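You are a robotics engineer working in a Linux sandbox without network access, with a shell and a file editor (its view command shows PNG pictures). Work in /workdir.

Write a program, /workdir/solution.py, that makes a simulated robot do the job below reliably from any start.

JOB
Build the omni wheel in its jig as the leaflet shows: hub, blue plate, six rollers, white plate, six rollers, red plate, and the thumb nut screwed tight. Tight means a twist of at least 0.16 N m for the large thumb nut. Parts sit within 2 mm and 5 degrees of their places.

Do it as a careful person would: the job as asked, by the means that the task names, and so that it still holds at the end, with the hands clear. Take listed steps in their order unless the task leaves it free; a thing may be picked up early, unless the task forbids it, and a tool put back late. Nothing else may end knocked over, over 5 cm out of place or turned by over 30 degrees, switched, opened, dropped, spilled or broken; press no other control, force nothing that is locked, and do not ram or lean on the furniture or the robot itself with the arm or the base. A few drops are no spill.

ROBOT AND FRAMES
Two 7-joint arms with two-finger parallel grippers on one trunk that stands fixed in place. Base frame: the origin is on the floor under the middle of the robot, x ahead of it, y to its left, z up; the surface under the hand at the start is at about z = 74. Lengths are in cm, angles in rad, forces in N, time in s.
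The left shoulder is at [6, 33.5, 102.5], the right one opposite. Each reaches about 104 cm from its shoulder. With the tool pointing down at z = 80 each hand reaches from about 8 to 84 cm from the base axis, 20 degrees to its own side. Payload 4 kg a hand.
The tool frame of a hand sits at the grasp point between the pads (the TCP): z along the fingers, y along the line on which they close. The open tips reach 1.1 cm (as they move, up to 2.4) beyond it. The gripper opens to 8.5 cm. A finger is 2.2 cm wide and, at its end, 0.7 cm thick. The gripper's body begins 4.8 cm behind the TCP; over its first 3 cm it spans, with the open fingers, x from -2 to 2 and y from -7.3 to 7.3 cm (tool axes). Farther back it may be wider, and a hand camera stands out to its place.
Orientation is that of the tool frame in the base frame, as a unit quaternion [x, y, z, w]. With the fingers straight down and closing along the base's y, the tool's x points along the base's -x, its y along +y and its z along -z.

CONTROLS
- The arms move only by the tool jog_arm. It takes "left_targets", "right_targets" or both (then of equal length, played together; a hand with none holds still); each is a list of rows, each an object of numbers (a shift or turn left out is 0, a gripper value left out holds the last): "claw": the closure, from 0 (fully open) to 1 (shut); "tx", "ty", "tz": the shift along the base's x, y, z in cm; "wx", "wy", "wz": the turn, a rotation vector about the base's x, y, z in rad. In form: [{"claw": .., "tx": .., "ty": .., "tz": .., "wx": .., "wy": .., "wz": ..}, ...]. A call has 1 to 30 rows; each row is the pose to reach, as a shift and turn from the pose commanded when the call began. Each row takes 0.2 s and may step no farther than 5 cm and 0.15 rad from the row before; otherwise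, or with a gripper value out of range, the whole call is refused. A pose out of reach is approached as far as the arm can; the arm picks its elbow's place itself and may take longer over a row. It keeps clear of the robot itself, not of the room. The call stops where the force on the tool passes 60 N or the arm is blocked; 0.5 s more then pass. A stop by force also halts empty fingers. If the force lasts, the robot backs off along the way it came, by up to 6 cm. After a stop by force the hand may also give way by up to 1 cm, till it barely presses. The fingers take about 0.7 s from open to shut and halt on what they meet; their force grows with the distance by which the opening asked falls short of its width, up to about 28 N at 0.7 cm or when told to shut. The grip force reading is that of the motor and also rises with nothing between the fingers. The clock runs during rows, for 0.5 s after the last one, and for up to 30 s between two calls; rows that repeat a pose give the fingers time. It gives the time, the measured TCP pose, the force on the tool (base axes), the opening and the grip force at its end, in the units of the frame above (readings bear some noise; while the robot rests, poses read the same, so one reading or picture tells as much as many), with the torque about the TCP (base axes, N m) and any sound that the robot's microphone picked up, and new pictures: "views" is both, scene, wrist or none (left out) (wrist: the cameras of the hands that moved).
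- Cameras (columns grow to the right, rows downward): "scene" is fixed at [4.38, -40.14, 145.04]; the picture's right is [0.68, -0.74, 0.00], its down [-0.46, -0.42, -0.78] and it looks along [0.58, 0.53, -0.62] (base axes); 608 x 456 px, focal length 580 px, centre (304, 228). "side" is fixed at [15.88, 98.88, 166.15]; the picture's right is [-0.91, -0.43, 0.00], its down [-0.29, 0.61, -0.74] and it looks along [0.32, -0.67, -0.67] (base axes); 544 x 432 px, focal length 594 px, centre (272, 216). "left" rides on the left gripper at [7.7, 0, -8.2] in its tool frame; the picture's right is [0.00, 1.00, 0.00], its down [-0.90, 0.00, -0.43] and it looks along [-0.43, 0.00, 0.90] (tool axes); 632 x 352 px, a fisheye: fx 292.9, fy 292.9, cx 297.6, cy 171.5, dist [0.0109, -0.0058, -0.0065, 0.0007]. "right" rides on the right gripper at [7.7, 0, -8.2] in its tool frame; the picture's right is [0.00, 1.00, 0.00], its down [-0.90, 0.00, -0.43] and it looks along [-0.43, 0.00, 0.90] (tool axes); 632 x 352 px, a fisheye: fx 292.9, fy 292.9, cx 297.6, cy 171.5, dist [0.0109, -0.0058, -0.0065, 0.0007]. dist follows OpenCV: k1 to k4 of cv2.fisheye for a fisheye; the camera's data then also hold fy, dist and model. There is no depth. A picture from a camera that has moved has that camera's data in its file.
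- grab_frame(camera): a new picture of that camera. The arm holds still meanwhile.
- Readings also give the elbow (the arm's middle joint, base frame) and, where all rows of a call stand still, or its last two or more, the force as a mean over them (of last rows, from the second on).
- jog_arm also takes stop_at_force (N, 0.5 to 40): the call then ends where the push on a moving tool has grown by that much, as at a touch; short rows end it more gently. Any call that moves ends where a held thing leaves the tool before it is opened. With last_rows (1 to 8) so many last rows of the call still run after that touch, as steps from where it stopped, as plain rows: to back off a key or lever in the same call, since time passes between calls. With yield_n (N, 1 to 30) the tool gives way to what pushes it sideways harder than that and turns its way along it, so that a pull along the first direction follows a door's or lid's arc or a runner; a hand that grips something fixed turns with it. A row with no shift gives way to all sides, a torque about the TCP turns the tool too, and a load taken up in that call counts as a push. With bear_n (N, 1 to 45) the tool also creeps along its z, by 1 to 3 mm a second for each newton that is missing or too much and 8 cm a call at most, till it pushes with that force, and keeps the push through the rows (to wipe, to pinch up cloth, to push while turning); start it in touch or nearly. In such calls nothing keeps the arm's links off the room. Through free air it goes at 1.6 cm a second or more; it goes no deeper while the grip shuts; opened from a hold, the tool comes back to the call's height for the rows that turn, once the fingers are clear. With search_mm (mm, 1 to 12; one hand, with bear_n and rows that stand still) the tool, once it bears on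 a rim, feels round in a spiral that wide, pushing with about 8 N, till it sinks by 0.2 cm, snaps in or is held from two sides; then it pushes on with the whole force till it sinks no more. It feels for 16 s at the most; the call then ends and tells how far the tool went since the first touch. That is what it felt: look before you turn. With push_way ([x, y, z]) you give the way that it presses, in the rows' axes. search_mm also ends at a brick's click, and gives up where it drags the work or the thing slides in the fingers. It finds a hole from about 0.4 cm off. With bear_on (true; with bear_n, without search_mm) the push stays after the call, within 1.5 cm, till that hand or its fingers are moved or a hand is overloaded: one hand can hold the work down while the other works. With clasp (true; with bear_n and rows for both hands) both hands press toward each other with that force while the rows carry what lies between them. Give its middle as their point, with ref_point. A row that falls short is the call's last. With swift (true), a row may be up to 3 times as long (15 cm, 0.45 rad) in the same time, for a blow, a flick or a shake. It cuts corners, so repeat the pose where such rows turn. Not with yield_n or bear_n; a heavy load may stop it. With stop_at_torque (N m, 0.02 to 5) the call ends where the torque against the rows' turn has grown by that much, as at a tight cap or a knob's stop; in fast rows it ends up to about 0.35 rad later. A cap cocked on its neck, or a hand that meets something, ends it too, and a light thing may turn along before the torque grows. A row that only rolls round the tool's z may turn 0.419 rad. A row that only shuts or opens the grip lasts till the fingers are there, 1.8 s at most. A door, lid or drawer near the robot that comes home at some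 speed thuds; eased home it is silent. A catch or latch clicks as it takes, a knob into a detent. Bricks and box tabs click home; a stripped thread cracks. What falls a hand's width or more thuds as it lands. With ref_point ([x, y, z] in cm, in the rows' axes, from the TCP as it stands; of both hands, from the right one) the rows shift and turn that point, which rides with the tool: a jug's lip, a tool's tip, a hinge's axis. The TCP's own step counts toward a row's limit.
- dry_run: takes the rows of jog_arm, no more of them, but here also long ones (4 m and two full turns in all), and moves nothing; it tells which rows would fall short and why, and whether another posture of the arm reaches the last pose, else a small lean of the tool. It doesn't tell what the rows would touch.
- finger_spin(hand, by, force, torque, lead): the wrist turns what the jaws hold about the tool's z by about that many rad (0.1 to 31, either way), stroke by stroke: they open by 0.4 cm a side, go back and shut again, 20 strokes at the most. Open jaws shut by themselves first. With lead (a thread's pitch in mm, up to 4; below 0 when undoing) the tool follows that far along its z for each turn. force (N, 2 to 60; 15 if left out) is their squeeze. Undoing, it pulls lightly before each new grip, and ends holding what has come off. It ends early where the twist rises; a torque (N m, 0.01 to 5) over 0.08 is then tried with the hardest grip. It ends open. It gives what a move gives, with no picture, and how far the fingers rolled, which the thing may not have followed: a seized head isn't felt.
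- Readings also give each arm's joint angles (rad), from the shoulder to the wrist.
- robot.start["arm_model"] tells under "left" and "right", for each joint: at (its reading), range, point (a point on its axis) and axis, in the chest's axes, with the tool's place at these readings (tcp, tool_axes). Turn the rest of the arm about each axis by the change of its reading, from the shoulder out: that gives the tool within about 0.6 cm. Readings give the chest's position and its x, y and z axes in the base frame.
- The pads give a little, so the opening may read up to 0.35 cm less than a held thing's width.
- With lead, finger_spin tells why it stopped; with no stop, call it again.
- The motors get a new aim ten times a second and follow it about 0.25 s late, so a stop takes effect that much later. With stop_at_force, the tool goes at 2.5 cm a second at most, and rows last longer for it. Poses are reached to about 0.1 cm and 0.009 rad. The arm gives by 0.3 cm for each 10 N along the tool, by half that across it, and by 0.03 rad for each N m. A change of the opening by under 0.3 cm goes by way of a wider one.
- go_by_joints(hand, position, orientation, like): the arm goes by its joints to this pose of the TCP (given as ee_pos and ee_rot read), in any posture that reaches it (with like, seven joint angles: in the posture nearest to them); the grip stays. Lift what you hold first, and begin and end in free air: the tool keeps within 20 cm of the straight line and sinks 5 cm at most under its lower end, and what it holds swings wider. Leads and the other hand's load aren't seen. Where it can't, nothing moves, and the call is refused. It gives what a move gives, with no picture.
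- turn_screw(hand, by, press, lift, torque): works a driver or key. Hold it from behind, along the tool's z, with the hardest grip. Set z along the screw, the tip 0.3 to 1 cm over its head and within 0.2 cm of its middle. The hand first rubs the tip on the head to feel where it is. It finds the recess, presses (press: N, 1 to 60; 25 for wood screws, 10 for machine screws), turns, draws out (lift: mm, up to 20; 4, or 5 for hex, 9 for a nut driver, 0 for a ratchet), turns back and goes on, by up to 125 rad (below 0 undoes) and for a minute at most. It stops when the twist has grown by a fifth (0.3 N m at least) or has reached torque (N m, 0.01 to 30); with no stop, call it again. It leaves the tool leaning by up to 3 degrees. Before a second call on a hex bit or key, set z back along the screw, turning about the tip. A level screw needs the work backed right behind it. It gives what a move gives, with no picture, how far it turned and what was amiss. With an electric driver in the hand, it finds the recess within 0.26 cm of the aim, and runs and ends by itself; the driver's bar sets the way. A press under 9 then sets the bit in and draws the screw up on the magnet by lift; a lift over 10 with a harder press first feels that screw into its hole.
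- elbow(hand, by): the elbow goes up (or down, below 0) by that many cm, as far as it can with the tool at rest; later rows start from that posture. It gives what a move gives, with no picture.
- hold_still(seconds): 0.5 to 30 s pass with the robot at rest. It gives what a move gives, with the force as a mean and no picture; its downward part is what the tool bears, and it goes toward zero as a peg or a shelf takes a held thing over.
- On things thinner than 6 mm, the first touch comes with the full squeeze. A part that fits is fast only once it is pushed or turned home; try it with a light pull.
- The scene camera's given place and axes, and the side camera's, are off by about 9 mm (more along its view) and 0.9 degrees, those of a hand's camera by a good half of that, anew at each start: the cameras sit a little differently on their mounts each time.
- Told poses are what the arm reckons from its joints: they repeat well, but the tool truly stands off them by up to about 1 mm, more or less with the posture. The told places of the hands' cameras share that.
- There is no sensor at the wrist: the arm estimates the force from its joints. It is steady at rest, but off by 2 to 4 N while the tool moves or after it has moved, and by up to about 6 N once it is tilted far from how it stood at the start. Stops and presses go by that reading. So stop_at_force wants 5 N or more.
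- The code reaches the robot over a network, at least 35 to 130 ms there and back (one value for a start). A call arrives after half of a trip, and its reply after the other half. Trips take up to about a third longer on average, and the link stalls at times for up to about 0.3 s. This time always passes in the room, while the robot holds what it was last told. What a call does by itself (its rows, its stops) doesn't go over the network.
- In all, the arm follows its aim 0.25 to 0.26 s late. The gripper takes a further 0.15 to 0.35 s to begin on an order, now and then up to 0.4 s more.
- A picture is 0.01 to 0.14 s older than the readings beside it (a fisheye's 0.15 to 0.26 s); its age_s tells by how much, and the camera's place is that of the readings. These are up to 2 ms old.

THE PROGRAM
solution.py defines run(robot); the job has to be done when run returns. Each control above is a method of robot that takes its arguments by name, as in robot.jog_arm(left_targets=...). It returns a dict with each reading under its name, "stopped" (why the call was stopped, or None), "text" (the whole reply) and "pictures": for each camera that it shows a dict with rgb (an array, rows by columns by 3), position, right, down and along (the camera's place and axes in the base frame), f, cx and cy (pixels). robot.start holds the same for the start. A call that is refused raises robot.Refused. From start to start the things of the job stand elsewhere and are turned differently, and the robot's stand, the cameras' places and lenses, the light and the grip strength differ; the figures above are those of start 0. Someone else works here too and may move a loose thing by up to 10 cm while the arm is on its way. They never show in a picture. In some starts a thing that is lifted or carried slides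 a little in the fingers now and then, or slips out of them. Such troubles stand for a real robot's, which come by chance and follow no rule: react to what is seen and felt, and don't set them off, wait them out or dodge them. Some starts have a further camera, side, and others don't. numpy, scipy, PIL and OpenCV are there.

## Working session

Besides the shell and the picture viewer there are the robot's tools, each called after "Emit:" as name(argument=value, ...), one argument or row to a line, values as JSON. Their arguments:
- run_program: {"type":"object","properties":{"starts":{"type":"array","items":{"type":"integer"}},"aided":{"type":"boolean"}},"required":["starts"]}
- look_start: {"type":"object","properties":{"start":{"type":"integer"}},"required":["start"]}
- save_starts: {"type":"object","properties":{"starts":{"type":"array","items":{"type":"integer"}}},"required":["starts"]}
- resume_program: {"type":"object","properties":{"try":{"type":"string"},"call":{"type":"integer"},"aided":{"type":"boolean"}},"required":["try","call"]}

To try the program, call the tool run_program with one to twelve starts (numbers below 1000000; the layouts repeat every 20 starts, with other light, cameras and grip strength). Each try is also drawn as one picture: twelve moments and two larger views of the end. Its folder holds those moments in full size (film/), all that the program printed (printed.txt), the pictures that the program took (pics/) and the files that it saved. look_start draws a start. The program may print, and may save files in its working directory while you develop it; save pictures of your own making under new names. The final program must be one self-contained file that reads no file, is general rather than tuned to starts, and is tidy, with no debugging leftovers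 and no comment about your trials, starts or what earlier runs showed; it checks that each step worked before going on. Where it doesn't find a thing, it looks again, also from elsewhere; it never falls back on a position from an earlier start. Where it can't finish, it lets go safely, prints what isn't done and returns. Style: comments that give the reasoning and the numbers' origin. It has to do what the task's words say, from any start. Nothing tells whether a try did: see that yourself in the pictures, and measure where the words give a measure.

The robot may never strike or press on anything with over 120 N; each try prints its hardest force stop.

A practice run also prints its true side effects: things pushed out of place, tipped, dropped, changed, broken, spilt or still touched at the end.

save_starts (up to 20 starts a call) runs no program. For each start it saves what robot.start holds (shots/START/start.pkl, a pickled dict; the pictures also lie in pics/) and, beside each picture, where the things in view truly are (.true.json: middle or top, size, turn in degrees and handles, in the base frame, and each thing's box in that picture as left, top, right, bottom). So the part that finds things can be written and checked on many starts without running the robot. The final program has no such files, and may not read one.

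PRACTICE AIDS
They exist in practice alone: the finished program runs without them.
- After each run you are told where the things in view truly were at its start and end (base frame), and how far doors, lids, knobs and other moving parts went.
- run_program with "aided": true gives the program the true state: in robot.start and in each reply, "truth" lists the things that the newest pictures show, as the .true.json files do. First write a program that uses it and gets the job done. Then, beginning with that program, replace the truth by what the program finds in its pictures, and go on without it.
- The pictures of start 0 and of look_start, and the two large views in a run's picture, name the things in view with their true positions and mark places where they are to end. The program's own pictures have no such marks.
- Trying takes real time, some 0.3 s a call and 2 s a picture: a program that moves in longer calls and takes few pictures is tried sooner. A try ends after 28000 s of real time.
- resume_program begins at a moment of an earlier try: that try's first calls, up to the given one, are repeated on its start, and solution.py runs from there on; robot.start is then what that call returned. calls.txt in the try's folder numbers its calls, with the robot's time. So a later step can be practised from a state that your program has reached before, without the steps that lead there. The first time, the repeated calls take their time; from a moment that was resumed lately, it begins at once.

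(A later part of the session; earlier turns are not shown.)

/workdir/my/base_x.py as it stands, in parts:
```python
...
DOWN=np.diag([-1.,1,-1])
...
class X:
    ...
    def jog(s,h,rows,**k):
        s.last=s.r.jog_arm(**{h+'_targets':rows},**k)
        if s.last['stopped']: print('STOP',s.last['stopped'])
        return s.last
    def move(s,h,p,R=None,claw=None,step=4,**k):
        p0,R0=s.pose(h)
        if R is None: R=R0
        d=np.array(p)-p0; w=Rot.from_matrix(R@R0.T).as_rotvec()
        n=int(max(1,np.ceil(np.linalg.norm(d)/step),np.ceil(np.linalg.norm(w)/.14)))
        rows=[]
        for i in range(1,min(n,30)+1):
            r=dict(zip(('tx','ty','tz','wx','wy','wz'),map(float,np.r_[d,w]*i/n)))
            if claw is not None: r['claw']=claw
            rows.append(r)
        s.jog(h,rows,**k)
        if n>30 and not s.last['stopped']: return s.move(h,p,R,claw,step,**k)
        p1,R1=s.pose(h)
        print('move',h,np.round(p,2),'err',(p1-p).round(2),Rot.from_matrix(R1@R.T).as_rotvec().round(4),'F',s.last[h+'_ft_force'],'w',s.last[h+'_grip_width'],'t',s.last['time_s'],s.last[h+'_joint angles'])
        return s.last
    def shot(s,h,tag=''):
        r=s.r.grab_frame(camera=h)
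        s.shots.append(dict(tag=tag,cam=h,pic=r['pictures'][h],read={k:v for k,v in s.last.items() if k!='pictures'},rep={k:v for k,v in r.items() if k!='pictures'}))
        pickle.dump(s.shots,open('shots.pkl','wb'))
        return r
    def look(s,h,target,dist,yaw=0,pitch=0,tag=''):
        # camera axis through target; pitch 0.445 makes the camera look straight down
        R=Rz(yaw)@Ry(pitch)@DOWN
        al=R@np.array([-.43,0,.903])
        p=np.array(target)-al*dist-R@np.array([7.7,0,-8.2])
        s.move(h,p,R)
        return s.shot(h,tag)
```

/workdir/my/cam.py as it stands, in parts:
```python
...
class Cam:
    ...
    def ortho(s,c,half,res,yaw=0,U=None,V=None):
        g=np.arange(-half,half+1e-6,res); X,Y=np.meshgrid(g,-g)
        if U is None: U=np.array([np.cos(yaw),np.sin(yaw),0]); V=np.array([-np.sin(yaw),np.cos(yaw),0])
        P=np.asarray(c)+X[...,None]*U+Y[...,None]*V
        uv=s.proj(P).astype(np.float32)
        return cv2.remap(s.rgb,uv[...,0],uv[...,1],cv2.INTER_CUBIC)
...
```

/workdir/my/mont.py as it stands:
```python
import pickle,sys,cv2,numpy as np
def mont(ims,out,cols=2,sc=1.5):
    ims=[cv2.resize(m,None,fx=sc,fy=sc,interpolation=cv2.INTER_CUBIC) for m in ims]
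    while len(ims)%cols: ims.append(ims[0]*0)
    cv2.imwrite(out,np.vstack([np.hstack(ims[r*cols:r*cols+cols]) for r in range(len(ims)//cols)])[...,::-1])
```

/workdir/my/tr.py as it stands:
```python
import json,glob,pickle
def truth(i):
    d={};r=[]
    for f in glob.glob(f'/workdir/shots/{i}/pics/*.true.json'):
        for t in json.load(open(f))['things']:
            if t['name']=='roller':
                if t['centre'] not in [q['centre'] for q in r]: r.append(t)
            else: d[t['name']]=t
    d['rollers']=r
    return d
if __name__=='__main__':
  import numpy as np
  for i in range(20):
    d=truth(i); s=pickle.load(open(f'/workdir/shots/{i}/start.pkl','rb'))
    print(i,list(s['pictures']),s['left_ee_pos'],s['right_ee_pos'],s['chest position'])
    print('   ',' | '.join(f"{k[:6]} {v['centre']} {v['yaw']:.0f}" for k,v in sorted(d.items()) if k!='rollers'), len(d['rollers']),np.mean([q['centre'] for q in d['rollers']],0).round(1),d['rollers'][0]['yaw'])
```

View /workdir/my/a.png

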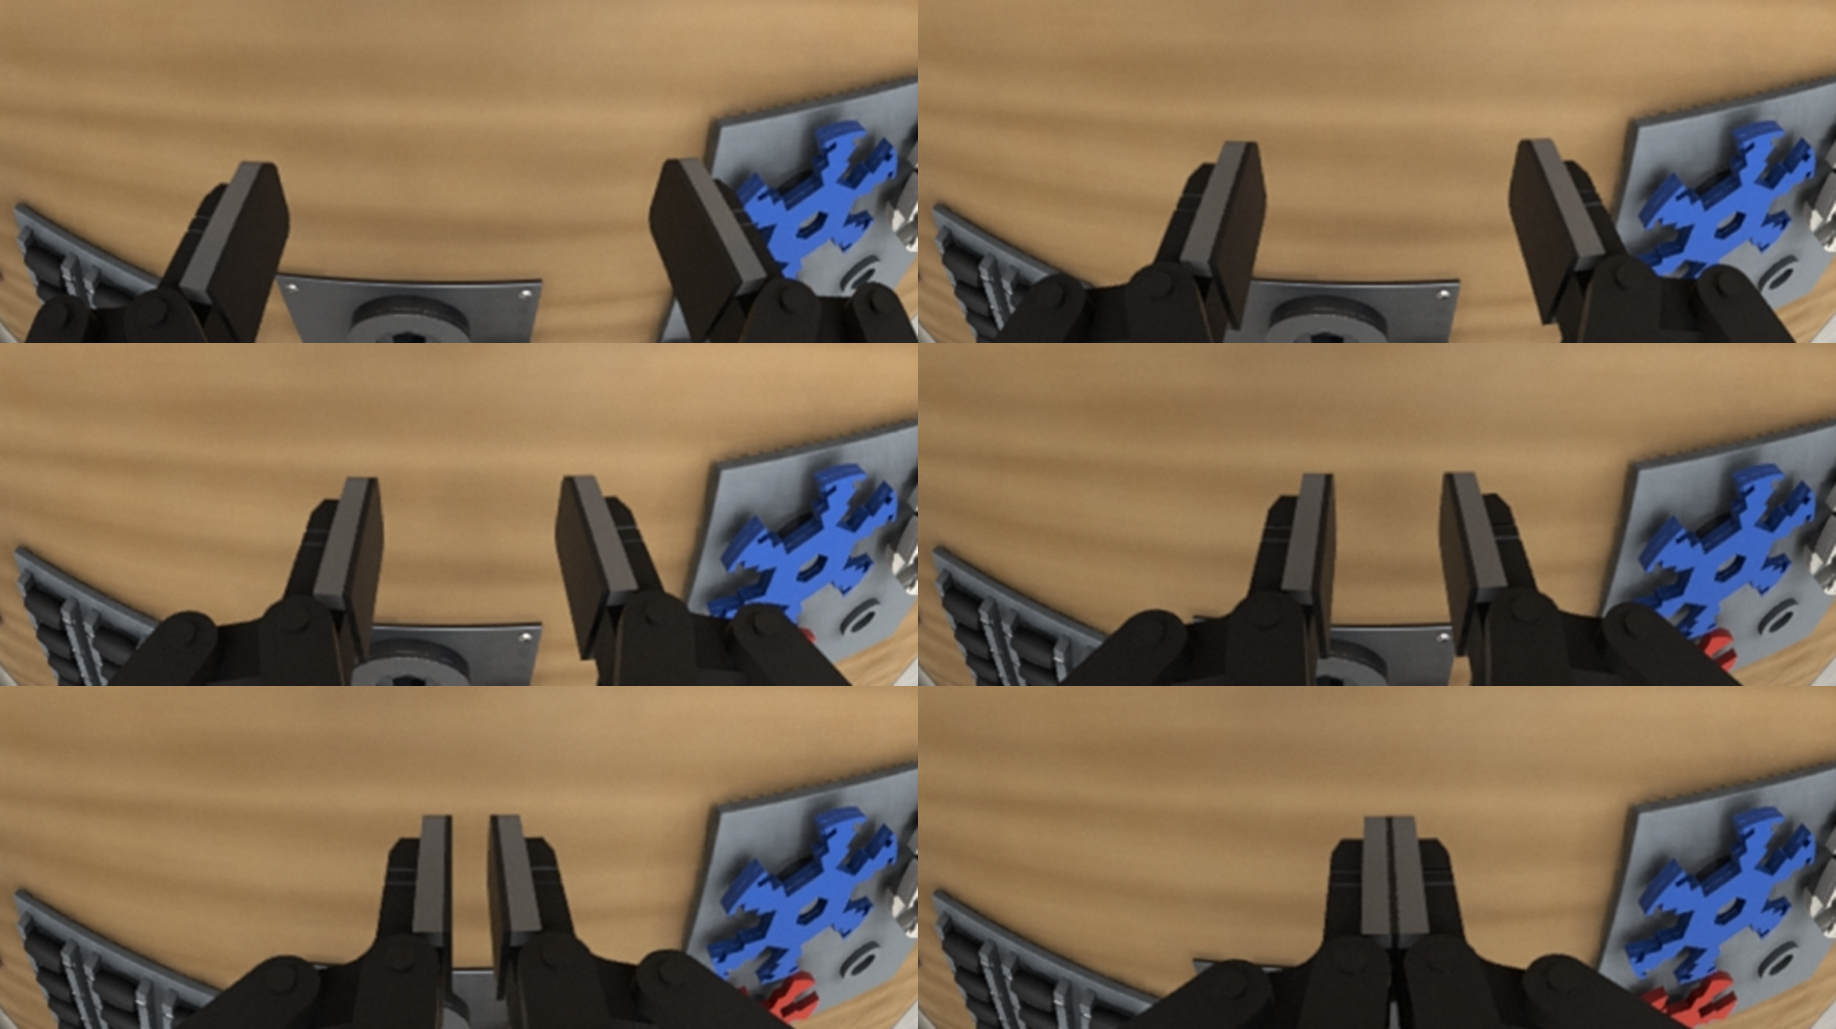

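```bash
cd /workdir; sed -i "s/^        print('move',h.*/        if np.linalg.norm(p1-p)>.3: print('move short',h,np.round(p,1),(p1-p).round(2))/" my/base_x.py; sed -i "s/^        s.jog(h,rows,\*\*k)/        s.jog(h,(rows+rows[-1:]*2)[:30],**k)/" my/base_x.py
cat > my/o1.py <<'E'
from fit import *
ims=[]
for i in range(20):
    s=pickle.load(open(f'shots/{i}/start.pkl','rb'))
    c=Cam(s['pictures']['left']); im=c.ortho([60,15,74.4],40,.2,yaw=-np.pi/2)
    for v in range(20,101,10): cv2.putText(im,str(v),(0,int((100-v)/.2)+4),0,.35,(255,255,0),1)
    for v in range(-20,56,10): cv2.putText(im,str(v),(int((55-v)/.2)-6,396),0,.35,(255,255,0),1)
    cv2.putText(im,str(i),(30,25),0,.8,(0,255,255),2); ims.append(im)
cv2.imwrite('my/a.png',np.vstack([np.hstack(ims[r*5:r*5+5]) for r in range(4)])[...,::-1])
E
python3 my/o1.py
```

```text
(no output)
```

View /workdir/my/a.png

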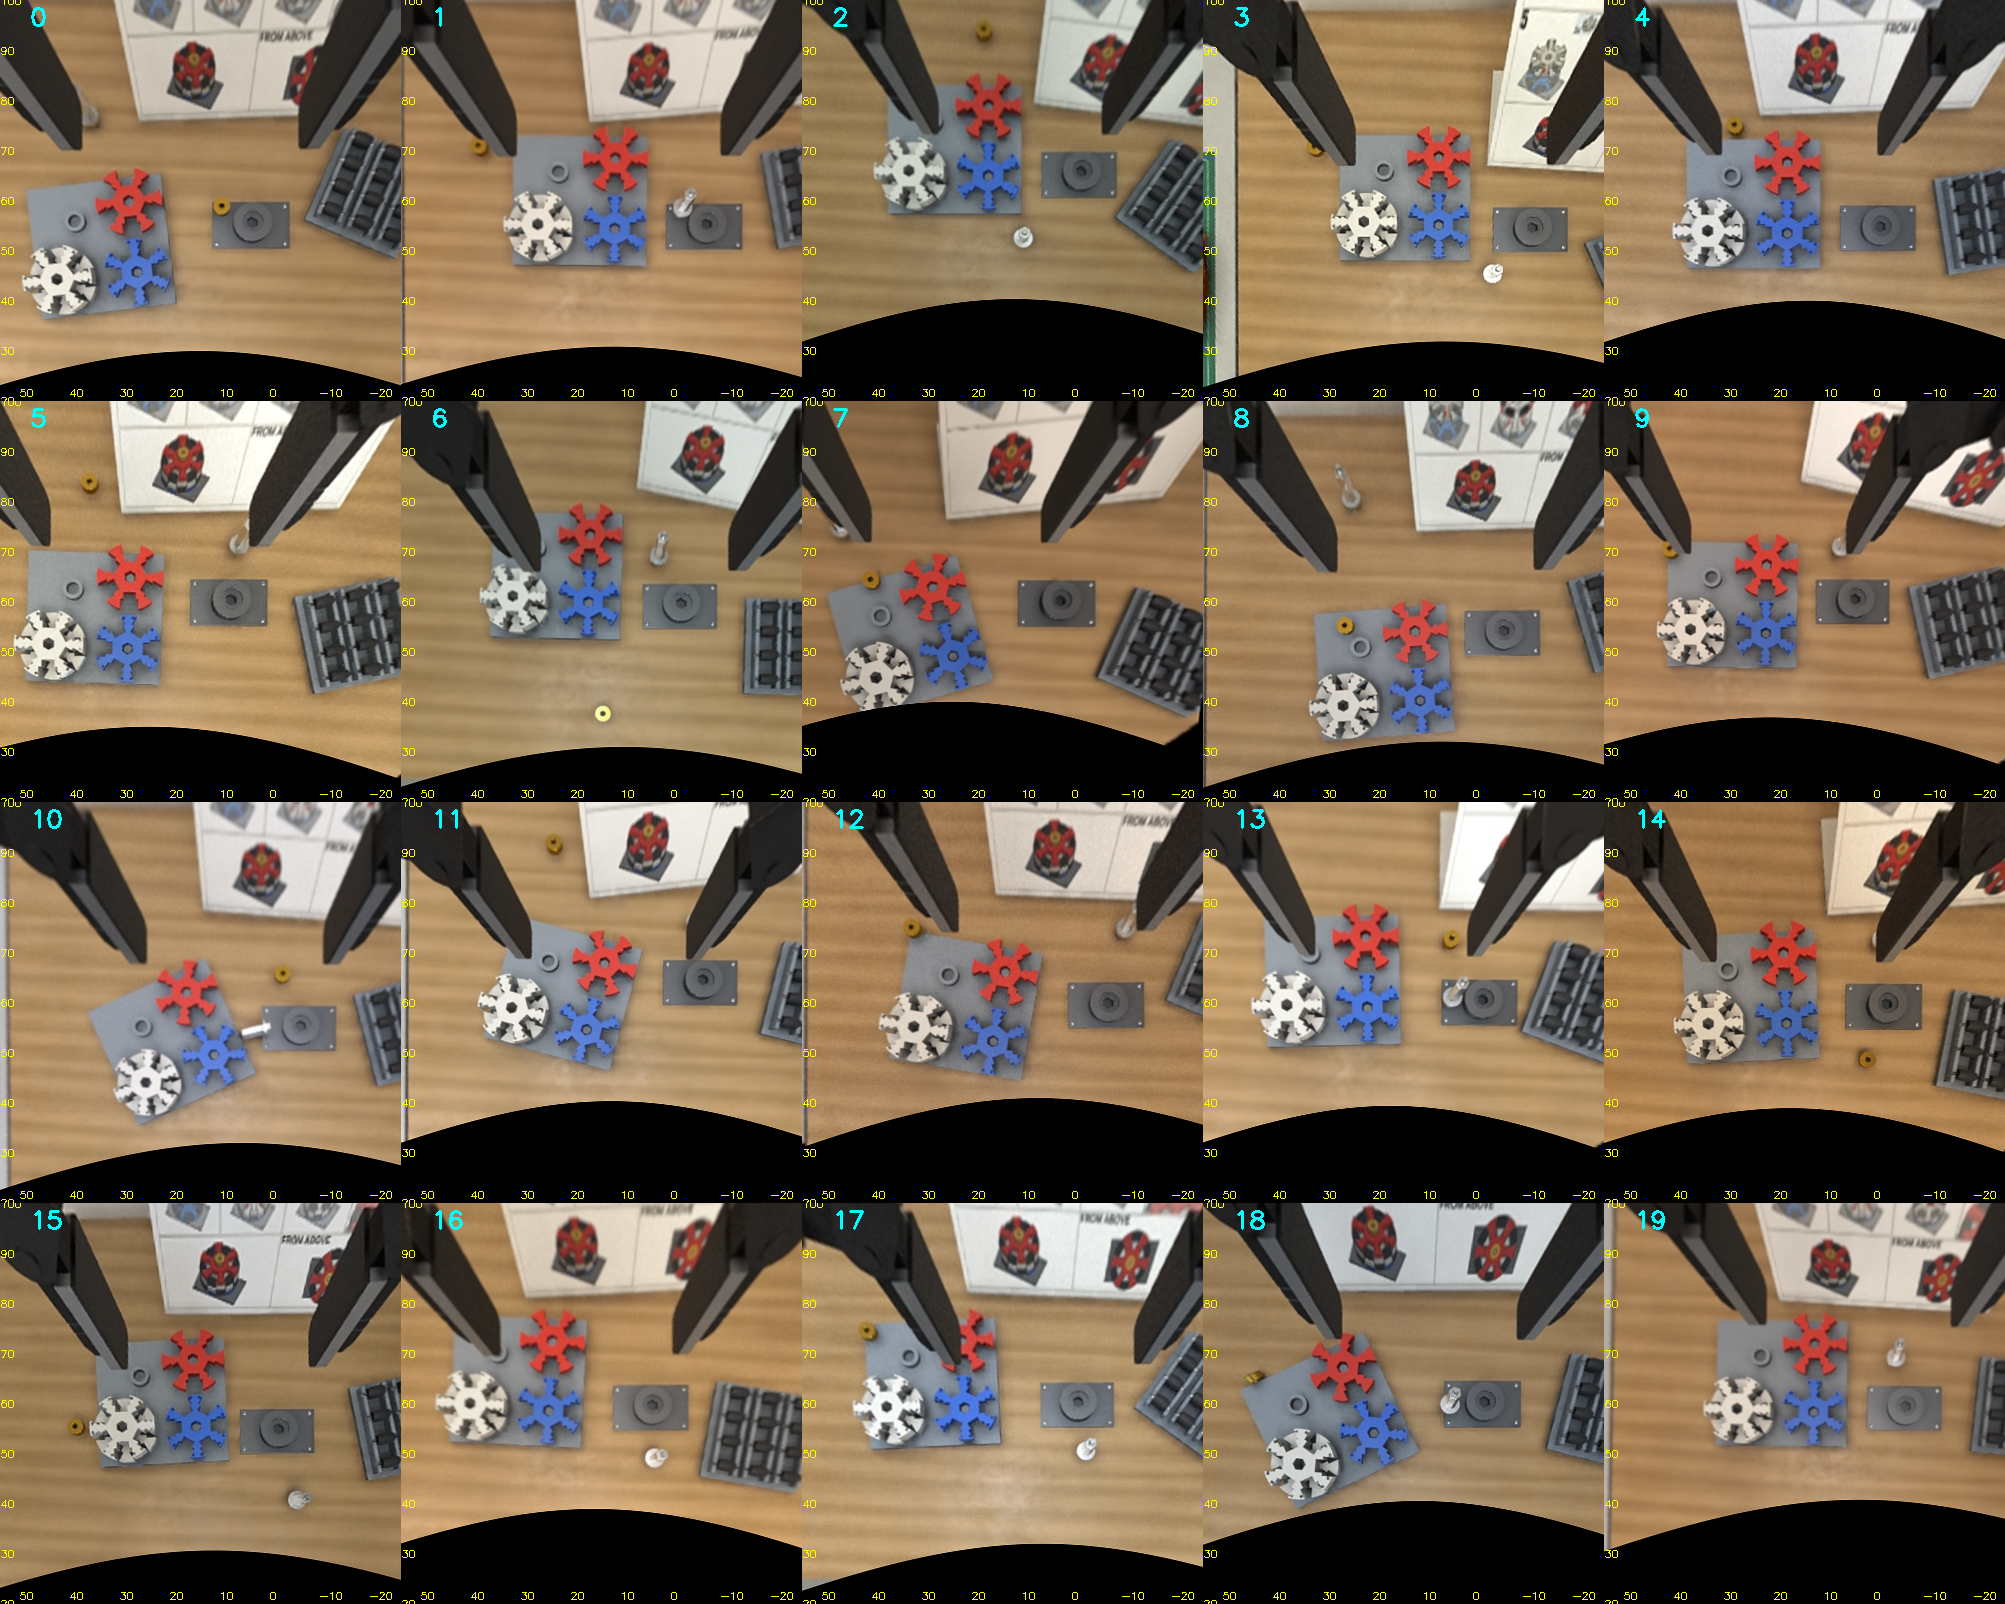

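```bash
cd /workdir; cat > my/known.py <<'E'
JIG={0:(54.5,5),1:(54.5,-5),2:(64.5,0),3:(54.5,-10),4:(54.5,0),5:(59.5,10),6:(59.5,0),7:(59.5,5),8:(54.5,-5),9:(59.5,5),10:(54.5,-5),11:(64.5,-5),12:(59.5,-5),13:(59.5,0),14:(59.5,0),15:(54.5,0),16:(59.5,5),17:(59.5,0),18:(59.5,0),19:(59.5,-5)}
NUT={0:(57.5,10.7),1:(69,38),2:(91,18),3:(69,32),4:(73,28),5:(81,37),6:(38,15),7:(63,41),8:(55,26),9:(69,41),10:(64,-1),11:(89,24),12:(73,32),13:(71,5),14:(49,3),15:(55,39),16:(73,-1),17:(73,41),18:(64,43),19:(77,28)}
E
python3 - <<'E' >> my/known.py
import sys; sys.path.insert(0,'my')
from tr import truth
print('HUB=',{i:truth(i)['hex hub']['centre'] for i in range(20)})
E
cat my/base_x.py my/known.py > solution.py; cat >> solution.py <<'E'
def run(robot):
    x=X(robot); T=robot.start['truth']; t={q['name']:q for q in T}
    i=min(HUB,key=lambda k:np.linalg.norm(np.subtract(HUB[k],t['hex hub']['centre'])))
    rol=np.array([q['centre'] for q in T if q['name']=='roller']); pickle.dump(T,open('truth.pkl','wb'))
    J=list(JIG[i])+[75]
    x.move('right',[45,-32,104],DOWN); x.shot('right','survey')
    for p in ([38,5,104],[66,8,106],[68,38,106],[38,35,104]):
        x.move('left',p,DOWN); x.shot('left','survey')
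    def claw(h,c): x.jog(h,[dict(claw=c)])
    for y,c in ((0,.7),(1.1,.35),(2.2,0)):
        claw('left',c); x.look('left',t['lower plate']['centre'],19,y,0,'blue')
    for y,c in ((2.2,.7),(1.1,.35),(0,0)):
        claw('left',c); x.look('left',J,21,y,0,'jig')
    for nm,p in (('hub',HUB[i]),('nut',list(NUT[i])+[75])):
        d=np.array(p[:2])-[6,33.5]; lean=np.arcsin(max(0,(np.linalg.norm(d)-68)/40)); y=np.arctan2(d[1],d[0]) if lean else 0
        x.look('left',p,20,y,-lean,nm)
    x.move('left',[45,35,104],DOWN)
    for y,c in ((0,0),(-1.1,.35),(-2.2,.7)):
        claw('right',c); x.look('right',J,21,y,0,'jig')
    for y,c in ((-2.2,0),(-1.1,.35),(0,.7)):
        claw('right',c); x.look('right',rol.mean(0),22+3*y,y,0,'rack')
E
```

```text
(no output)
```

Emit:
run_program(
  starts=[0,2,4,5,6,10,11,13,15,18],
  aided=true,
)

```text
start 0: the program ran to its end; ended at 70 s after 51 calls; force stops 0; side effects: none; picture: runs/004_start0/film.png
truly, at the start (base frame, cm): hex hub middle [74.9, 35.9, 77.2], turned -11.0 degrees; lower plate middle [44.9, 26.3, 76.5], turned -83.0 degrees; roller middle [64.3, -25.9, 76.2], turned 157.0 degrees; roller middle [60.0, -24.0, 76.2], turned 157.0 degrees; roller middle [55.8, -22.2, 76.2], turned 157.0 degrees; roller middle [51.6, -20.4, 76.2], turned 157.0 degrees; roller middle [66.6, -20.3, 76.2], turned 157.0 degrees; roller middle [62.4, -18.5, 76.2], turned 157.0 degrees; middle plate middle [43.2, 39.8, 77.2], turned -83.0 degrees; roller middle [58.2, -16.7, 76.2], turned 157.0 degrees; roller middle [54.0, -14.9, 76.2], turned 157.0 degrees; roller middle [69.0, -14.8, 76.2], turned 157.0 degrees; roller middle [64.8, -13.0, 76.2], turned 157.0 degrees; roller middle [60.6, -11.2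, 76.2], turned 157.0 degrees; roller middle [56.4, -9.4, 76.2], turned 157.0 degrees; upper plate middle [57.8, 27.8, 76.4], turned -83.0 degrees
truly, at the end (base frame, cm): hex hub middle [74.9, 35.9, 77.2], turned -11.0 degrees; lower plate middle [44.9, 26.3, 76.5], turned -83.0 degrees; roller middle [64.3, -25.9, 76.2], turned 157.0 degrees; roller middle [60.0, -24.0, 76.2], turned 157.0 degrees; roller middle [55.8, -22.2, 76.2], turned 157.0 degrees; roller middle [51.6, -20.4, 76.2], turned 157.0 degrees; roller middle [66.6, -20.3, 76.2], turned 157.0 degrees; roller middle [62.4, -18.5, 76.2], turned 157.0 degrees; middle plate middle [43.2, 39.8, 77.2], turned -83.0 degrees; roller middle [58.2, -16.7, 76.2], turned 157.0 degrees; roller middle [54.0, -14.9, 76.2], turned 157.0 degrees; roller middle [69.0, -14.8, 76.2], turned 157.0 degrees; roller middle [64.8, -13.0, 76.2], turned 157.0 degrees; roller middle [60.6, -11.2, 76.2], turned 157.0 degrees; roller middle [56.4, -9.4, 76.2], turned 157.0 degrees; upper plate middle [57.8, 27.8, 76.4], turned -83.0 degrees

start 2: the program ran to its end; ended at 70 s after 51 calls; force stops 0; side effects: none; picture: runs/004_start2/film.png
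truly, at the start (base frame, cm): hex hub middle [51.7, 11.2, 77.2], turned 146.0 degrees; lower plate middle [62.8, 17.7, 76.5], turned -90.0 degrees; roller middle [60.3, -29.0, 76.2], turned 145.0 degrees; roller middle [56.6, -26.4, 76.2], turned 145.0 degrees; roller middle [52.8, -23.7, 76.2], turned 145.0 degrees; roller middle [49.1, -21.1, 76.2], turned 145.0 degrees; roller middle [63.8, -24.2, 76.2], turned 145.0 degrees; roller middle [60.1, -21.5, 76.2], turned 145.0 degrees; middle plate middle [62.8, 31.3, 77.2], turned -90.0 degrees; roller middle [56.3, -18.8, 76.2], turned 145.0 degrees; roller middle [52.6, -16.2, 76.2], turned 145.0 degrees; roller middle [67.3, -19.3, 76.2], turned 145.0 degrees; roller middle [63.5, -16.6, 76.2], turned 145.0 degrees; roller middle [59.8, -13.9, 76.2], turned 145.0 degrees; roller middle [56.0, -11.3, 76.2], turned 145.0 degrees; upper plate middle [75.8, 17.7, 76.4], turned -90.0 degrees
truly, at the end (base frame, cm): hex hub middle [51.7, 11.2, 77.2], turned 146.0 degrees; lower plate middle [62.8, 17.7, 76.5], turned -90.0 degrees; roller middle [60.3, -29.0, 76.2], turned 145.0 degrees; roller middle [56.6, -26.4, 76.2], turned 145.0 degrees; roller middle [52.8, -23.7, 76.2], turned 145.0 degrees; roller middle [49.1, -21.1, 76.2], turned 145.0 degrees; roller middle [63.8, -24.2, 76.2], turned 145.0 degrees; roller middle [60.1, -21.5, 76.2], turned 145.0 degrees; middle plate middle [62.8, 31.3, 77.2], turned -90.0 degrees; roller middle [56.3, -18.8, 76.2], turned 145.0 degrees; roller middle [52.6, -16.2, 76.2], turned 145.0 degrees; roller middle [67.3, -19.3, 76.2], turned 145.0 degrees; roller middle [63.5, -16.6, 76.2], turned 145.0 degrees; roller middle [59.8, -13.9, 76.2], turned 145.0 degrees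; roller middle [56.0, -11.3, 76.2], turned 145.0 degrees; upper plate middle [75.8, 17.7, 76.4], turned -90.0 degrees

start 4: the program ran to its end; ended at 71 s after 51 calls; force stops 0; side effects: none; picture: runs/004_start4/film.png
truly, at the start (base frame, cm): hex hub middle [32.3, 16.4, 77.2], turned 34.0 degrees; lower plate middle [52.8, 17.7, 76.5], turned -90.0 degrees; roller middle [63.9, -26.3, 76.2], turned -171.0 degrees; roller middle [59.4, -27.1, 76.2], turned -171.0 degrees; roller middle [54.9, -27.8, 76.2], turned -171.0 degrees; roller middle [50.3, -28.6, 76.2], turned -171.0 degrees; roller middle [63.0, -20.4, 76.2], turned -171.0 degrees; roller middle [58.4, -21.2, 76.2], turned -171.0 degrees; middle plate middle [52.8, 31.3, 77.2], turned -90.0 degrees; roller middle [53.9, -21.9, 76.2], turned -171.0 degrees; roller middle [49.4, -22.6, 76.2], turned -171.0 degrees; roller middle [62.0, -14.5, 76.2], turned -171.0 degrees; roller middle [57.5, -15.2, 76.2], turned -171.0 degrees; roller middle [52.9, -16.0, 76.2], turned -171.0 degrees; roller middle [48.4, -16.7, 76.2], turned -171.0 degrees; upper plate middle [65.8, 17.7, 76.4], turned -90.0 degrees
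truly, at the end (base frame, cm): hex hub middle [32.3, 16.4, 77.2], turned 34.0 degrees; lower plate middle [52.8, 17.7, 76.5], turned -90.0 degrees; roller middle [63.9, -26.3, 76.2], turned -171.0 degrees; roller middle [59.4, -27.1, 76.2], turned -171.0 degrees; roller middle [54.9, -27.8, 76.2], turned -171.0 degrees; roller middle [50.3, -28.6, 76.2], turned -171.0 degrees; roller middle [63.0, -20.4, 76.2], turned -171.0 degrees; roller middle [58.4, -21.2, 76.2], turned -171.0 degrees; middle plate middle [52.8, 31.3, 77.2], turned -90.0 degrees; roller middle [53.9, -21.9, 76.2], turned -171.0 degrees; roller middle [49.4, -22.6, 76.2], turned -171.0 degrees; roller middle [62.0, -14.5, 76.2], turned -171.0 degrees; roller middle [57.5, -15.2, 76.2], turned -171.0 degrees; roller middle [52.9, -16.0, 76.2], turned -171.0 degrees; roller middle [48.4, -16.7, 76.2], turned -171.0 degrees; upper plate middle [65.8, 17.7, 76.4], turned -90.0 degrees

start 5: the program ran to its end; ended at 70 s after 51 calls; force stops 0; side effects: none; picture: runs/004_start5/film.png
truly, at the start (base frame, cm): hex hub middle [70.0, 8.6, 77.2], turned 63.0 degrees; lower plate middle [49.8, 29.4, 76.5], turned -92.0 degrees; roller middle [61.2, -18.0, 76.2], turned -168.0 degrees; roller middle [56.7, -19.0, 76.2], turned -168.0 degrees; roller middle [52.2, -19.9, 76.2], turned -168.0 degrees; roller middle [47.7, -20.9, 76.2], turned -168.0 degrees; roller middle [59.9, -12.1, 76.2], turned -168.0 degrees; roller middle [55.4, -13.1, 76.2], turned -168.0 degrees; middle plate middle [50.1, 43.0, 77.2], turned -92.0 degrees; roller middle [50.9, -14.1, 76.2], turned -168.0 degrees; roller middle [46.4, -15.1, 76.2], turned -168.0 degrees; roller middle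 [58.6, -6.3, 76.2], turned -168.0 degrees; roller middle [54.1, -7.2, 76.2], turned -168.0 degrees; roller middle [49.6, -8.2, 76.2], turned -168.0 degrees; roller middle [45.1, -9.2, 76.2], turned -168.0 degrees; upper plate middle [62.8, 29.0, 76.4], turned -92.0 degrees
truly, at the end (base frame, cm): hex hub middle [70.0, 8.6, 77.2], turned 63.0 degrees; lower plate middle [49.8, 29.4, 76.5], turned -92.0 degrees; roller middle [61.2, -18.0, 76.2], turned -168.0 degrees; roller middle [56.7, -19.0, 76.2], turned -168.0 degrees; roller middle [52.2, -19.9, 76.2], turned -168.0 degrees; roller middle [47.7, -20.9, 76.2], turned -168.0 degrees; roller middle [59.9, -12.1, 76.2], turned -168.0 degrees; roller middle [55.4, -13.1, 76.2], turned -168.0 degrees; middle plate middle [50.1, 43.0, 77.2], turned -92.0 degrees; roller middle [50.9, -14.1, 76.2], turned -168.0 degrees; roller middle [46.4, -15.1, 76.2], turned -168.0 degrees; roller middle [58.6, -6.3, 76.2], turned -168.0 degrees; roller middle [54.1, -7.2, 76.2], turned -168.0 degrees; roller middle [49.6, -8.2, 76.2], turned -168.0 degrees; roller middle [45.1, -9.2, 76.2], turned -168.0 degrees; upper plate middle [62.8, 29.0, 76.4], turned -92.0 degrees

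start 6: the program ran to its end; ended at 67 s after 51 calls; force stops 0; side effects: none; picture: runs/004_start6/film.png
truly, at the start (base frame, cm): hex hub middle [69.0, 4.4, 77.2], turned 100.0 degrees; lower plate middle [59.0, 18.1, 76.5], turned -91.0 degrees; roller middle [57.9, -28.5, 76.2], turned 179.0 degrees; roller middle [53.3, -28.3, 76.2], turned 179.0 degrees; roller middle [48.7, -28.2, 76.2], turned 179.0 degrees; roller middle [44.1, -28.1, 76.2], turned 179.0 degrees; roller middle [58.0, -22.5, 76.2], turned 179.0 degrees; roller middle [53.4, -22.3, 76.2], turned 179.0 degrees; middle plate middle [59.3, 31.7, 77.2], turned -91.0 degrees; roller middle [48.8, -22.2, 76.2], turned 179.0 degrees; roller middle [44.2, -22.1, 76.2], turned 179.0 degrees; roller middle [58.2, -16.5, 76.2], turned 179.0 degrees; roller middle [53.6, -16.3, 76.2], turned 179.0 degrees; roller middle [49.0, -16.2, 76.2], turned 179.0 degrees; roller middle [44.4, -16.1, 76.2], turned 179.0 degrees; upper plate middle [72.0, 17.8, 76.4], turned -91.0 degrees
truly, at the end (base frame, cm): hex hub middle [69.0, 4.4, 77.2], turned 100.0 degrees; lower plate middle [59.0, 18.1, 76.5], turned -91.0 degrees; roller middle [57.9, -28.5, 76.2], turned 179.0 degrees; roller middle [53.3, -28.3, 76.2], turned 179.0 degrees; roller middle [48.7, -28.2, 76.2], turned 179.0 degrees; roller middle [44.1, -28.1, 76.2], turned 179.0 degrees; roller middle [58.0, -22.5, 76.2], turned 179.0 degrees; roller middle [53.4, -22.3, 76.2], turned 179.0 degrees; middle plate middle [59.3, 31.7, 77.2], turned -91.0 degrees; roller middle [48.8, -22.2, 76.2], turned 179.0 degrees; roller middle [44.2, -22.1, 76.2], turned 179.0 degrees; roller middle [58.2, -16.5, 76.2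], turned 179.0 degrees; roller middle [53.6, -16.3, 76.2], turned 179.0 degrees; roller middle [49.0, -16.2, 76.2], turned 179.0 degrees; roller middle [44.4, -16.1, 76.2], turned 179.0 degrees; upper plate middle [72.0, 17.8, 76.4], turned -91.0 degrees

start 10: the program ran to its end; ended at 61 s after 51 calls; force stops 0; side effects: none; picture: runs/004_start10/film.png
truly, at the start (base frame, cm): hex hub middle [53.2, 4.3, 75.9], turned 15.0 degrees; lower plate middle [48.3, 12.0, 76.5], turned -58.0 degrees; roller middle [62.6, -31.3, 76.2], turned -165.0 degrees; roller middle [58.2, -32.5, 76.2], turned -165.0 degrees; roller middle [53.7, -33.7, 76.2], turned -165.0 degrees; roller middle [49.3, -35.0, 76.2], turned -165.0 degrees; roller middle [61.0, -25.5, 76.2], turned -165.0 degrees; roller middle [56.6, -26.7, 76.2], turned -165.0 degrees; middle plate middle [42.8, 24.3, 77.2], turned -66.0 degrees; roller middle [52.2, -28.0, 76.2], turned -165.0 degrees; roller middle [47.7, -29.2, 76.2], turned -165.0 degrees; roller middle [59.4, -19.7, 76.2], turned -165.0 degrees; roller middle [55.0, -20.9, 76.2], turned -165.0 degrees; roller middle [50.6, -22.2, 76.2], turned -165.0 degrees; roller middle [46.1, -23.4, 76.2], turned -165.0 degrees; upper plate middle [60.2, 17.3, 76.4], turned -66.0 degrees
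truly, at the end (base frame, cm): hex hub middle [53.2, 4.3, 75.9], turned 15.0 degrees; lower plate middle [48.3, 12.0, 76.5], turned -58.0 degrees; roller middle [62.6, -31.3, 76.2], turned -165.0 degrees; roller middle [58.2, -32.5, 76.2], turned -165.0 degrees; roller middle [53.7, -33.7, 76.2], turned -165.0 degrees; roller middle [49.3, -35.0, 76.2], turned -165.0 degrees; roller middle [61.0, -25.5, 76.2], turned -165.0 degrees; roller middle [56.6, -26.7, 76.2], turned -165.0 degrees; middle plate middle [42.8, 24.3, 77.2], turned -66.0 degrees; roller middle [52.2, -28.0, 76.2], turned -165.0 degrees; roller middle [47.7, -29.2, 76.2], turned -165.0 degrees; roller middle [59.4, -19.7, 76.2], turned -165.0 degrees; roller middle [55.0, -20.9, 76.2], turned -165.0 degrees; roller middle [50.6, -22.2, 76.2], turned -165.0 degrees; roller middle [46.1, -23.4, 76.2], turned -165.0 degrees; upper plate middle [60.2, 17.3, 76.4], turned -66.0 degrees
move short right [53.9 -3.8 85.8] [-0.64 -0.86 -0.02]
move short right [55.3 -3.9 85.8] [-2.02 -0.76 -0.03]
move short right [ 53.7 -28.2  81.9] [-0.58 23.48  3.81]
move short right [ 54.2 -27.   84.9] [-1.13 21.82  0.69]

start 11: the program ran to its end; ended at 63 s after 51 calls; force stops 0; side effects: none; picture: runs/004_start11/film.png
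truly, at the start (base frame, cm): hex hub middle [75.8, -3.4, 77.2], turned 90.0 degrees; lower plate middle [54.2, 17.6, 76.5], turned -105.0 degrees; roller middle [66.4, -35.8, 76.2], turned 166.0 degrees; roller middle [61.9, -34.7, 76.2], turned 166.0 degrees; roller middle [57.4, -33.6, 76.2], turned 166.0 degrees; roller middle [53.0, -32.4, 76.2], turned 166.0 degrees; roller middle [67.8, -29.9, 76.2], turned 166.0 degrees; roller middle [63.4, -28.8, 76.2], turned 166.0 degrees; middle plate middle [57.6, 30.7, 77.2], turned -105.0 degrees; roller middle [58.9, -27.7, 76.2], turned 166.0 degrees; roller middle [54.4, -26.6, 76.2], turned 166.0 degrees; roller middle [69.3, -24.1, 76.2], turned 166.0 degrees; roller middle [64.8, -23.0, 76.2], turned 166.0 degrees; roller middle [60.3, -21.9, 76.2], turned 166.0 degrees; roller middle [55.9, -20.8, 76.2], turned 166.0 degrees; upper plate middle [66.8, 14.3, 76.4], turned -105.0 degrees
truly, at the end (base frame, cm): hex hub middle [75.8, -3.4, 77.2], turned 90.0 degrees; lower plate middle [54.2, 17.6, 76.5], turned -105.0 degrees; roller middle [66.4, -35.8, 76.2], turned 166.0 degrees; roller middle [61.9, -34.7, 76.2], turned 166.0 degrees; roller middle [57.4, -33.6, 76.2], turned 166.0 degrees; roller middle [53.0, -32.4, 76.2], turned 166.0 degrees; roller middle [67.8, -29.9, 76.2], turned 166.0 degrees; roller middle [63.4, -28.8, 76.2], turned 166.0 degrees; middle plate middle [57.6, 30.7, 77.2], turned -105.0 degrees; roller middle [58.9, -27.7, 76.2], turned 166.0 degrees; roller middle [54.4, -26.6, 76.2], turned 166.0 degrees; roller middle [69.3, -24.1, 76.2], turned 166.0 degrees; roller middle [64.8, -23.0, 76.2], turned 166.0 degrees; roller middle [60.3, -21.9, 76.2], turned 166.0 degrees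; roller middle [55.9, -20.8, 76.2], turned 166.0 degrees; upper plate middle [66.8, 14.3, 76.4], turned -105.0 degrees
move short right [63.9 -3.8 85.8] [-0.73 -1.12  0.03]
move short right [65.3 -3.9 85.8] [-2.1  -0.99  0.02]
move short right [ 60.5 -29.1  81.9] [ 2.65 24.12  3.89]
move short right [ 61.  -28.   84.9] [ 2.09 22.62  0.85]

start 13: the program ran to its end; ended at 71 s after 51 calls; force stops 0; side effects: none; picture: runs/004_start13/film.png
truly, at the start (base frame, cm): hex hub middle [59.8, 5.9, 77.6], turned -173.0 degrees; lower plate middle [57.2, 21.9, 76.5], turned -88.0 degrees; roller middle [63.7, -28.2, 76.2], turned 160.0 degrees; roller middle [59.4, -26.6, 76.2], turned 160.0 degrees; roller middle [55.1, -25.0, 76.2], turned 160.0 degrees; roller middle [50.8, -23.4, 76.2], turned 160.0 degrees; roller middle [65.8, -22.5, 76.2], turned 160.0 degrees; roller middle [61.5, -20.9, 76.2], turned 160.0 degrees; middle plate middle [56.8, 35.5, 77.2], turned -88.0 degrees; roller middle [57.2, -19.3, 76.2], turned 160.0 degrees; roller middle [52.8, -17.8, 76.2], turned 160.0 degrees; roller middle [67.9, -16.9, 76.2], turned 160.0 degrees; roller middle [63.5, -15.3, 76.2], turned 160.0 degrees; roller middle [59.2, -13.7, 76.2], turned 160.0 degrees; roller middle [54.9, -12.1, 76.2], turned 160.0 degrees; upper plate middle [70.2, 22.3, 76.4], turned -88.0 degrees
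truly, at the end (base frame, cm): hex hub middle [59.8, 5.9, 77.6], turned -173.0 degrees; lower plate middle [57.2, 21.9, 76.5], turned -88.0 degrees; roller middle [63.7, -28.2, 76.2], turned 160.0 degrees; roller middle [59.4, -26.6, 76.2], turned 160.0 degrees; roller middle [55.1, -25.0, 76.2], turned 160.0 degrees; roller middle [50.8, -23.4, 76.2], turned 160.0 degrees; roller middle [65.8, -22.5, 76.2], turned 160.0 degrees; roller middle [61.5, -20.9, 76.2], turned 160.0 degrees; middle plate middle [56.8, 35.5, 77.2], turned -88.0 degrees; roller middle [57.2, -19.3, 76.2], turned 160.0 degrees; roller middle [52.8, -17.8, 76.2], turned 160.0 degrees; roller middle [67.9, -16.9, 76.2], turned 160.0 degrees; roller middle [63.5, -15.3, 76.2], turned 160.0 degrees; roller middle [59.2, -13.7, 76.2], turned 160.0 degrees; roller middle [54.9, -12.1, 76.2], turned 160.0 degrees; upper plate middle [70.2, 22.3, 76.4], turned -88.0 degrees

start 15: the program ran to its end; ended at 72 s after 51 calls; force stops 0; side effects: none; picture: runs/004_start15/film.png
truly, at the start (base frame, cm): hex hub middle [40.4, -3.6, 77.2], turned -110.0 degrees; lower plate middle [54.5, 16.2, 76.5], turned -88.0 degrees; roller middle [63.3, -29.9, 76.2], turned -169.0 degrees; roller middle [58.8, -30.8, 76.2], turned -169.0 degrees; roller middle [54.3, -31.7, 76.2], turned -169.0 degrees; roller middle [49.8, -32.6, 76.2], turned -169.0 degrees; roller middle [62.2, -24.1, 76.2], turned -169.0 degrees; roller middle [57.7, -24.9, 76.2], turned -169.0 degrees; middle plate middle [53.9, 29.8, 77.2], turned -88.0 degrees; roller middle [53.1, -25.8, 76.2], turned -169.0 degrees; roller middle [48.6, -26.7, 76.2], turned -169.0 degrees; roller middle [61.0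, -18.2, 76.2], turned -169.0 degrees; roller middle [56.5, -19.0, 76.2], turned -169.0 degrees; roller middle [52.0, -19.9, 76.2], turned -169.0 degrees; roller middle [47.5, -20.8, 76.2], turned -169.0 degrees; upper plate middle [67.5, 16.8, 76.4], turned -88.0 degrees
truly, at the end (base frame, cm): hex hub middle [40.4, -3.6, 77.2], turned -110.0 degrees; lower plate middle [54.5, 16.2, 76.5], turned -88.0 degrees; roller middle [63.3, -29.9, 76.2], turned -169.0 degrees; roller middle [58.8, -30.8, 76.2], turned -169.0 degrees; roller middle [54.3, -31.7, 76.2], turned -169.0 degrees; roller middle [49.8, -32.6, 76.2], turned -169.0 degrees; roller middle [62.2, -24.1, 76.2], turned -169.0 degrees; roller middle [57.7, -24.9, 76.2], turned -169.0 degrees; middle plate middle [53.9, 29.8, 77.2], turned -88.0 degrees; roller middle [53.1, -25.8, 76.2], turned -169.0 degrees; roller middle [48.6, -26.7, 76.2], turned -169.0 degrees; roller middle [61.0, -18.2, 76.2], turned -169.0 degrees; roller middle [56.5, -19.0, 76.2], turned -169.0 degrees; roller middle [52.0, -19.9, 76.2], turned -169.0 degrees; roller middle [47.5, -20.8, 76.2], turned -169.0 degrees; upper plate middle [67.5, 16.8, 76.4], turned -88.0 degrees

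start 18: the program ran to its end; ended at 62 s after 51 calls; force stops 0; side effects: none; picture: runs/004_start18/film.png
truly, at the start (base frame, cm): hex hub middle [58.9, 6.6, 77.6], turned -142.0 degrees; lower plate middle [53.2, 20.6, 76.5], turned -65.0 degrees; roller middle [62.9, -31.3, 76.2], turned 166.0 degrees; roller middle [58.4, -30.1, 76.2], turned 166.0 degrees; roller middle [53.9, -29.0, 76.2], turned 166.0 degrees; roller middle [49.5, -27.9, 76.2], turned 166.0 degrees; roller middle [64.3, -25.4, 76.2], turned 166.0 degrees; roller middle [59.9, -24.3, 76.2], turned 166.0 degrees; middle plate middle [47.4, 32.9, 77.2], turned -65.0 degrees; roller middle [55.4, -23.2, 76.2], turned 166.0 degrees; roller middle [51.0, -22.0, 76.2], turned 166.0 degrees; roller middle [65.8, -19.6, 76.2], turned 166.0 degrees; roller middle [61.4, -18.5, 76.2], turned 166.0 degrees; roller middle [56.9, -17.4, 76.2], turned 166.0 degrees; roller middle [52.4, -16.2, 76.2], turned 166.0 degrees; upper plate middle [65.0, 26.2, 76.4], turned -65.0 degrees
truly, at the end (base frame, cm): hex hub middle [58.9, 6.6, 77.6], turned -142.0 degrees; lower plate middle [53.2, 20.6, 76.5], turned -65.0 degrees; roller middle [62.9, -31.3, 76.2], turned 166.0 degrees; roller middle [58.4, -30.1, 76.2], turned 166.0 degrees; roller middle [53.9, -29.0, 76.2], turned 166.0 degrees; roller middle [49.5, -27.9, 76.2], turned 166.0 degrees; roller middle [64.3, -25.4, 76.2], turned 166.0 degrees; roller middle [59.9, -24.3, 76.2], turned 166.0 degrees; middle plate middle [47.4, 32.9, 77.2], turned -65.0 degrees; roller middle [55.4, -23.2, 76.2], turned 166.0 degrees; roller middle [51.0, -22.0, 76.2], turned 166.0 degrees; roller middle [65.8, -19.6, 76.2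], turned 166.0 degrees; roller middle [61.4, -18.5, 76.2], turned 166.0 degrees; roller middle [56.9, -17.4, 76.2], turned 166.0 degrees; roller middle [52.4, -16.2, 76.2], turned 166.0 degrees; upper plate middle [65.0, 26.2, 76.4], turned -65.0 degrees
move short right [58.9  1.2 85.8] [-0.7  -1.13 -0.01]
move short right [60.3  1.1 85.8] [-2.08 -1.02 -0.01]
move short right [ 57.  -24.6  81.9] [ 1.04 24.64  3.82]
move short right [ 57.5 -23.4  84.9] [ 0.46 23.11  0.82]
```

```bash
cd /workdir; tail -16 runs/004_start10/calls.txt | cut -c1-250 | head -5; python3 -c "
import pickle
for st in (10,13):
  S=pickle.load(open(f'runs/004_start{st}/shots.pkl','rb'))
  for s in S[-6:-2] if st==10 else S[-6:-3]+S[1:13]:
    r=s['read']; h=s['cam']; print(st,h,s['tag'],r[h+'_joint angles'],r[h+'_elbow'],[l for l in r['text'].split('\n') if 'hand' in l])
"; python3 -c "
import sys; sys.path.insert(0,'my')
from mont import *
ims=[]
for st in (2,4,6,10,11,13,18):
  S=pickle.load(open(f'runs/004_start{st}/shots.pkl','rb'))
  ims+=[s['pic']['rgb'][70:270,180:420] for s in S if s['tag'] in('hub','nut')]
mont(ims,'my/a.png',4,1.8)
"
```

```text
36 48.0 s grab_frame
37 49.3 s jog_arm
38 50.9 s jog_arm
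39 50.9 s grab_frame
40 52.1 s jog_arm
10 right jig [1.077, 0.958, 1.096, 1.428, -0.864, 1.279, -3.049] [23.21, -2.78, 126.21] []
10 right jig [1.141, 1.456, 1.901, 1.419, -1.497, 1.908, -3.061] [24.7, 4.52, 106.7] ['right hand out of reach, approached as far as the arm can: row 3 (row 3: joint 7 at its end (1 is at the shoulder); short by 0.3 cm and 0.192 rad)']
10 right jig [1.141, 1.456, 1.899, 1.419, -1.496, 1.908, -3.061] [24.7, 4.49, 106.81] ['right hand out of reach, approached as far as the arm can: row 1 (row 1: joint 7 at its end (1 is at the shoulder); short by 0.1 cm and 0.14 rad)']
10 right rack [1.143, 1.456, 1.901, 1.422, -1.496, 1.908, -3.06] [24.6, 4.5, 106.82] ['right hand out of reach, approached as far as the arm can: row 1 (row 1: joint 7 at its end (1 is at the shoulder); short by 1.5 cm and 0.122 rad)']
13 right jig [0.188, 1.098, -1.009, 1.052, 0.874, 1.382, 2.108] [42.72, -26.9, 122.11] []
13 right jig [0.274, 1.056, -0.806, 0.988, 0.703, 1.337, 1.098] [41.21, -23.9, 123.59] []
13 right jig [0.337, 1.031, -0.6, 0.922, 0.52, 1.316, 0.122] [40.12, -21.7, 124.41] []
13 left survey [0.194, 0.382, -0.756, 1.513, 0.267, 1.349, 2.169] [21.2, 30.8, 141.71] []
13 left survey [0.408, 1.056, 0.531, 0.052, -0.515, 2.042, 2.765] [40.01, 19.0, 122.91] []
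13 left survey [-0.227, 0.906, -0.667, 0.492, 0.525, 1.826, 3.06] [37.91, 41.1, 128.82] []
13 left survey [-1.005, 0.143, -1.051, 1.805, 0.127, 1.271, 3.061] [8.2, 38.1, 144.2] []
13 left blue [-0.202, 0.822, -0.745, 1.501, 0.602, 1.059, 2.457] [35.78, 39.81, 131.41] []
13 left blue [-0.051, 0.747, -0.468, 1.497, 0.38, 0.984, 1.522] [34.31, 35.0, 133.58] []
13 left blue [0.105, 0.714, -0.185, 1.484, 0.143, 0.958, 0.611] [33.28, 30.7, 134.41] []
13 left jig [0.501, 0.958, -0.157, 0.946, 0.145, 1.243, 0.302] [36.4, 16.99, 126.71] []
13 left jig [0.412, 0.965, -0.398, 0.993, 0.344, 1.243, 1.279] [37.8, 19.7, 126.69] []
13 left jig [0.3, 0.983, -0.632, 1.054, 0.543, 1.26, 2.276] [39.4, 23.31, 126.19] []
13 left hub [0.183, 0.916, -0.648, 1.148, 0.532, 1.241, 2.335] [38.7, 27.6, 128.39] []
13 left nut [0.197, 1.131, -0.695, 0.768, 0.648, 1.319, 2.885] [43.3, 26.21, 120.81] []
```

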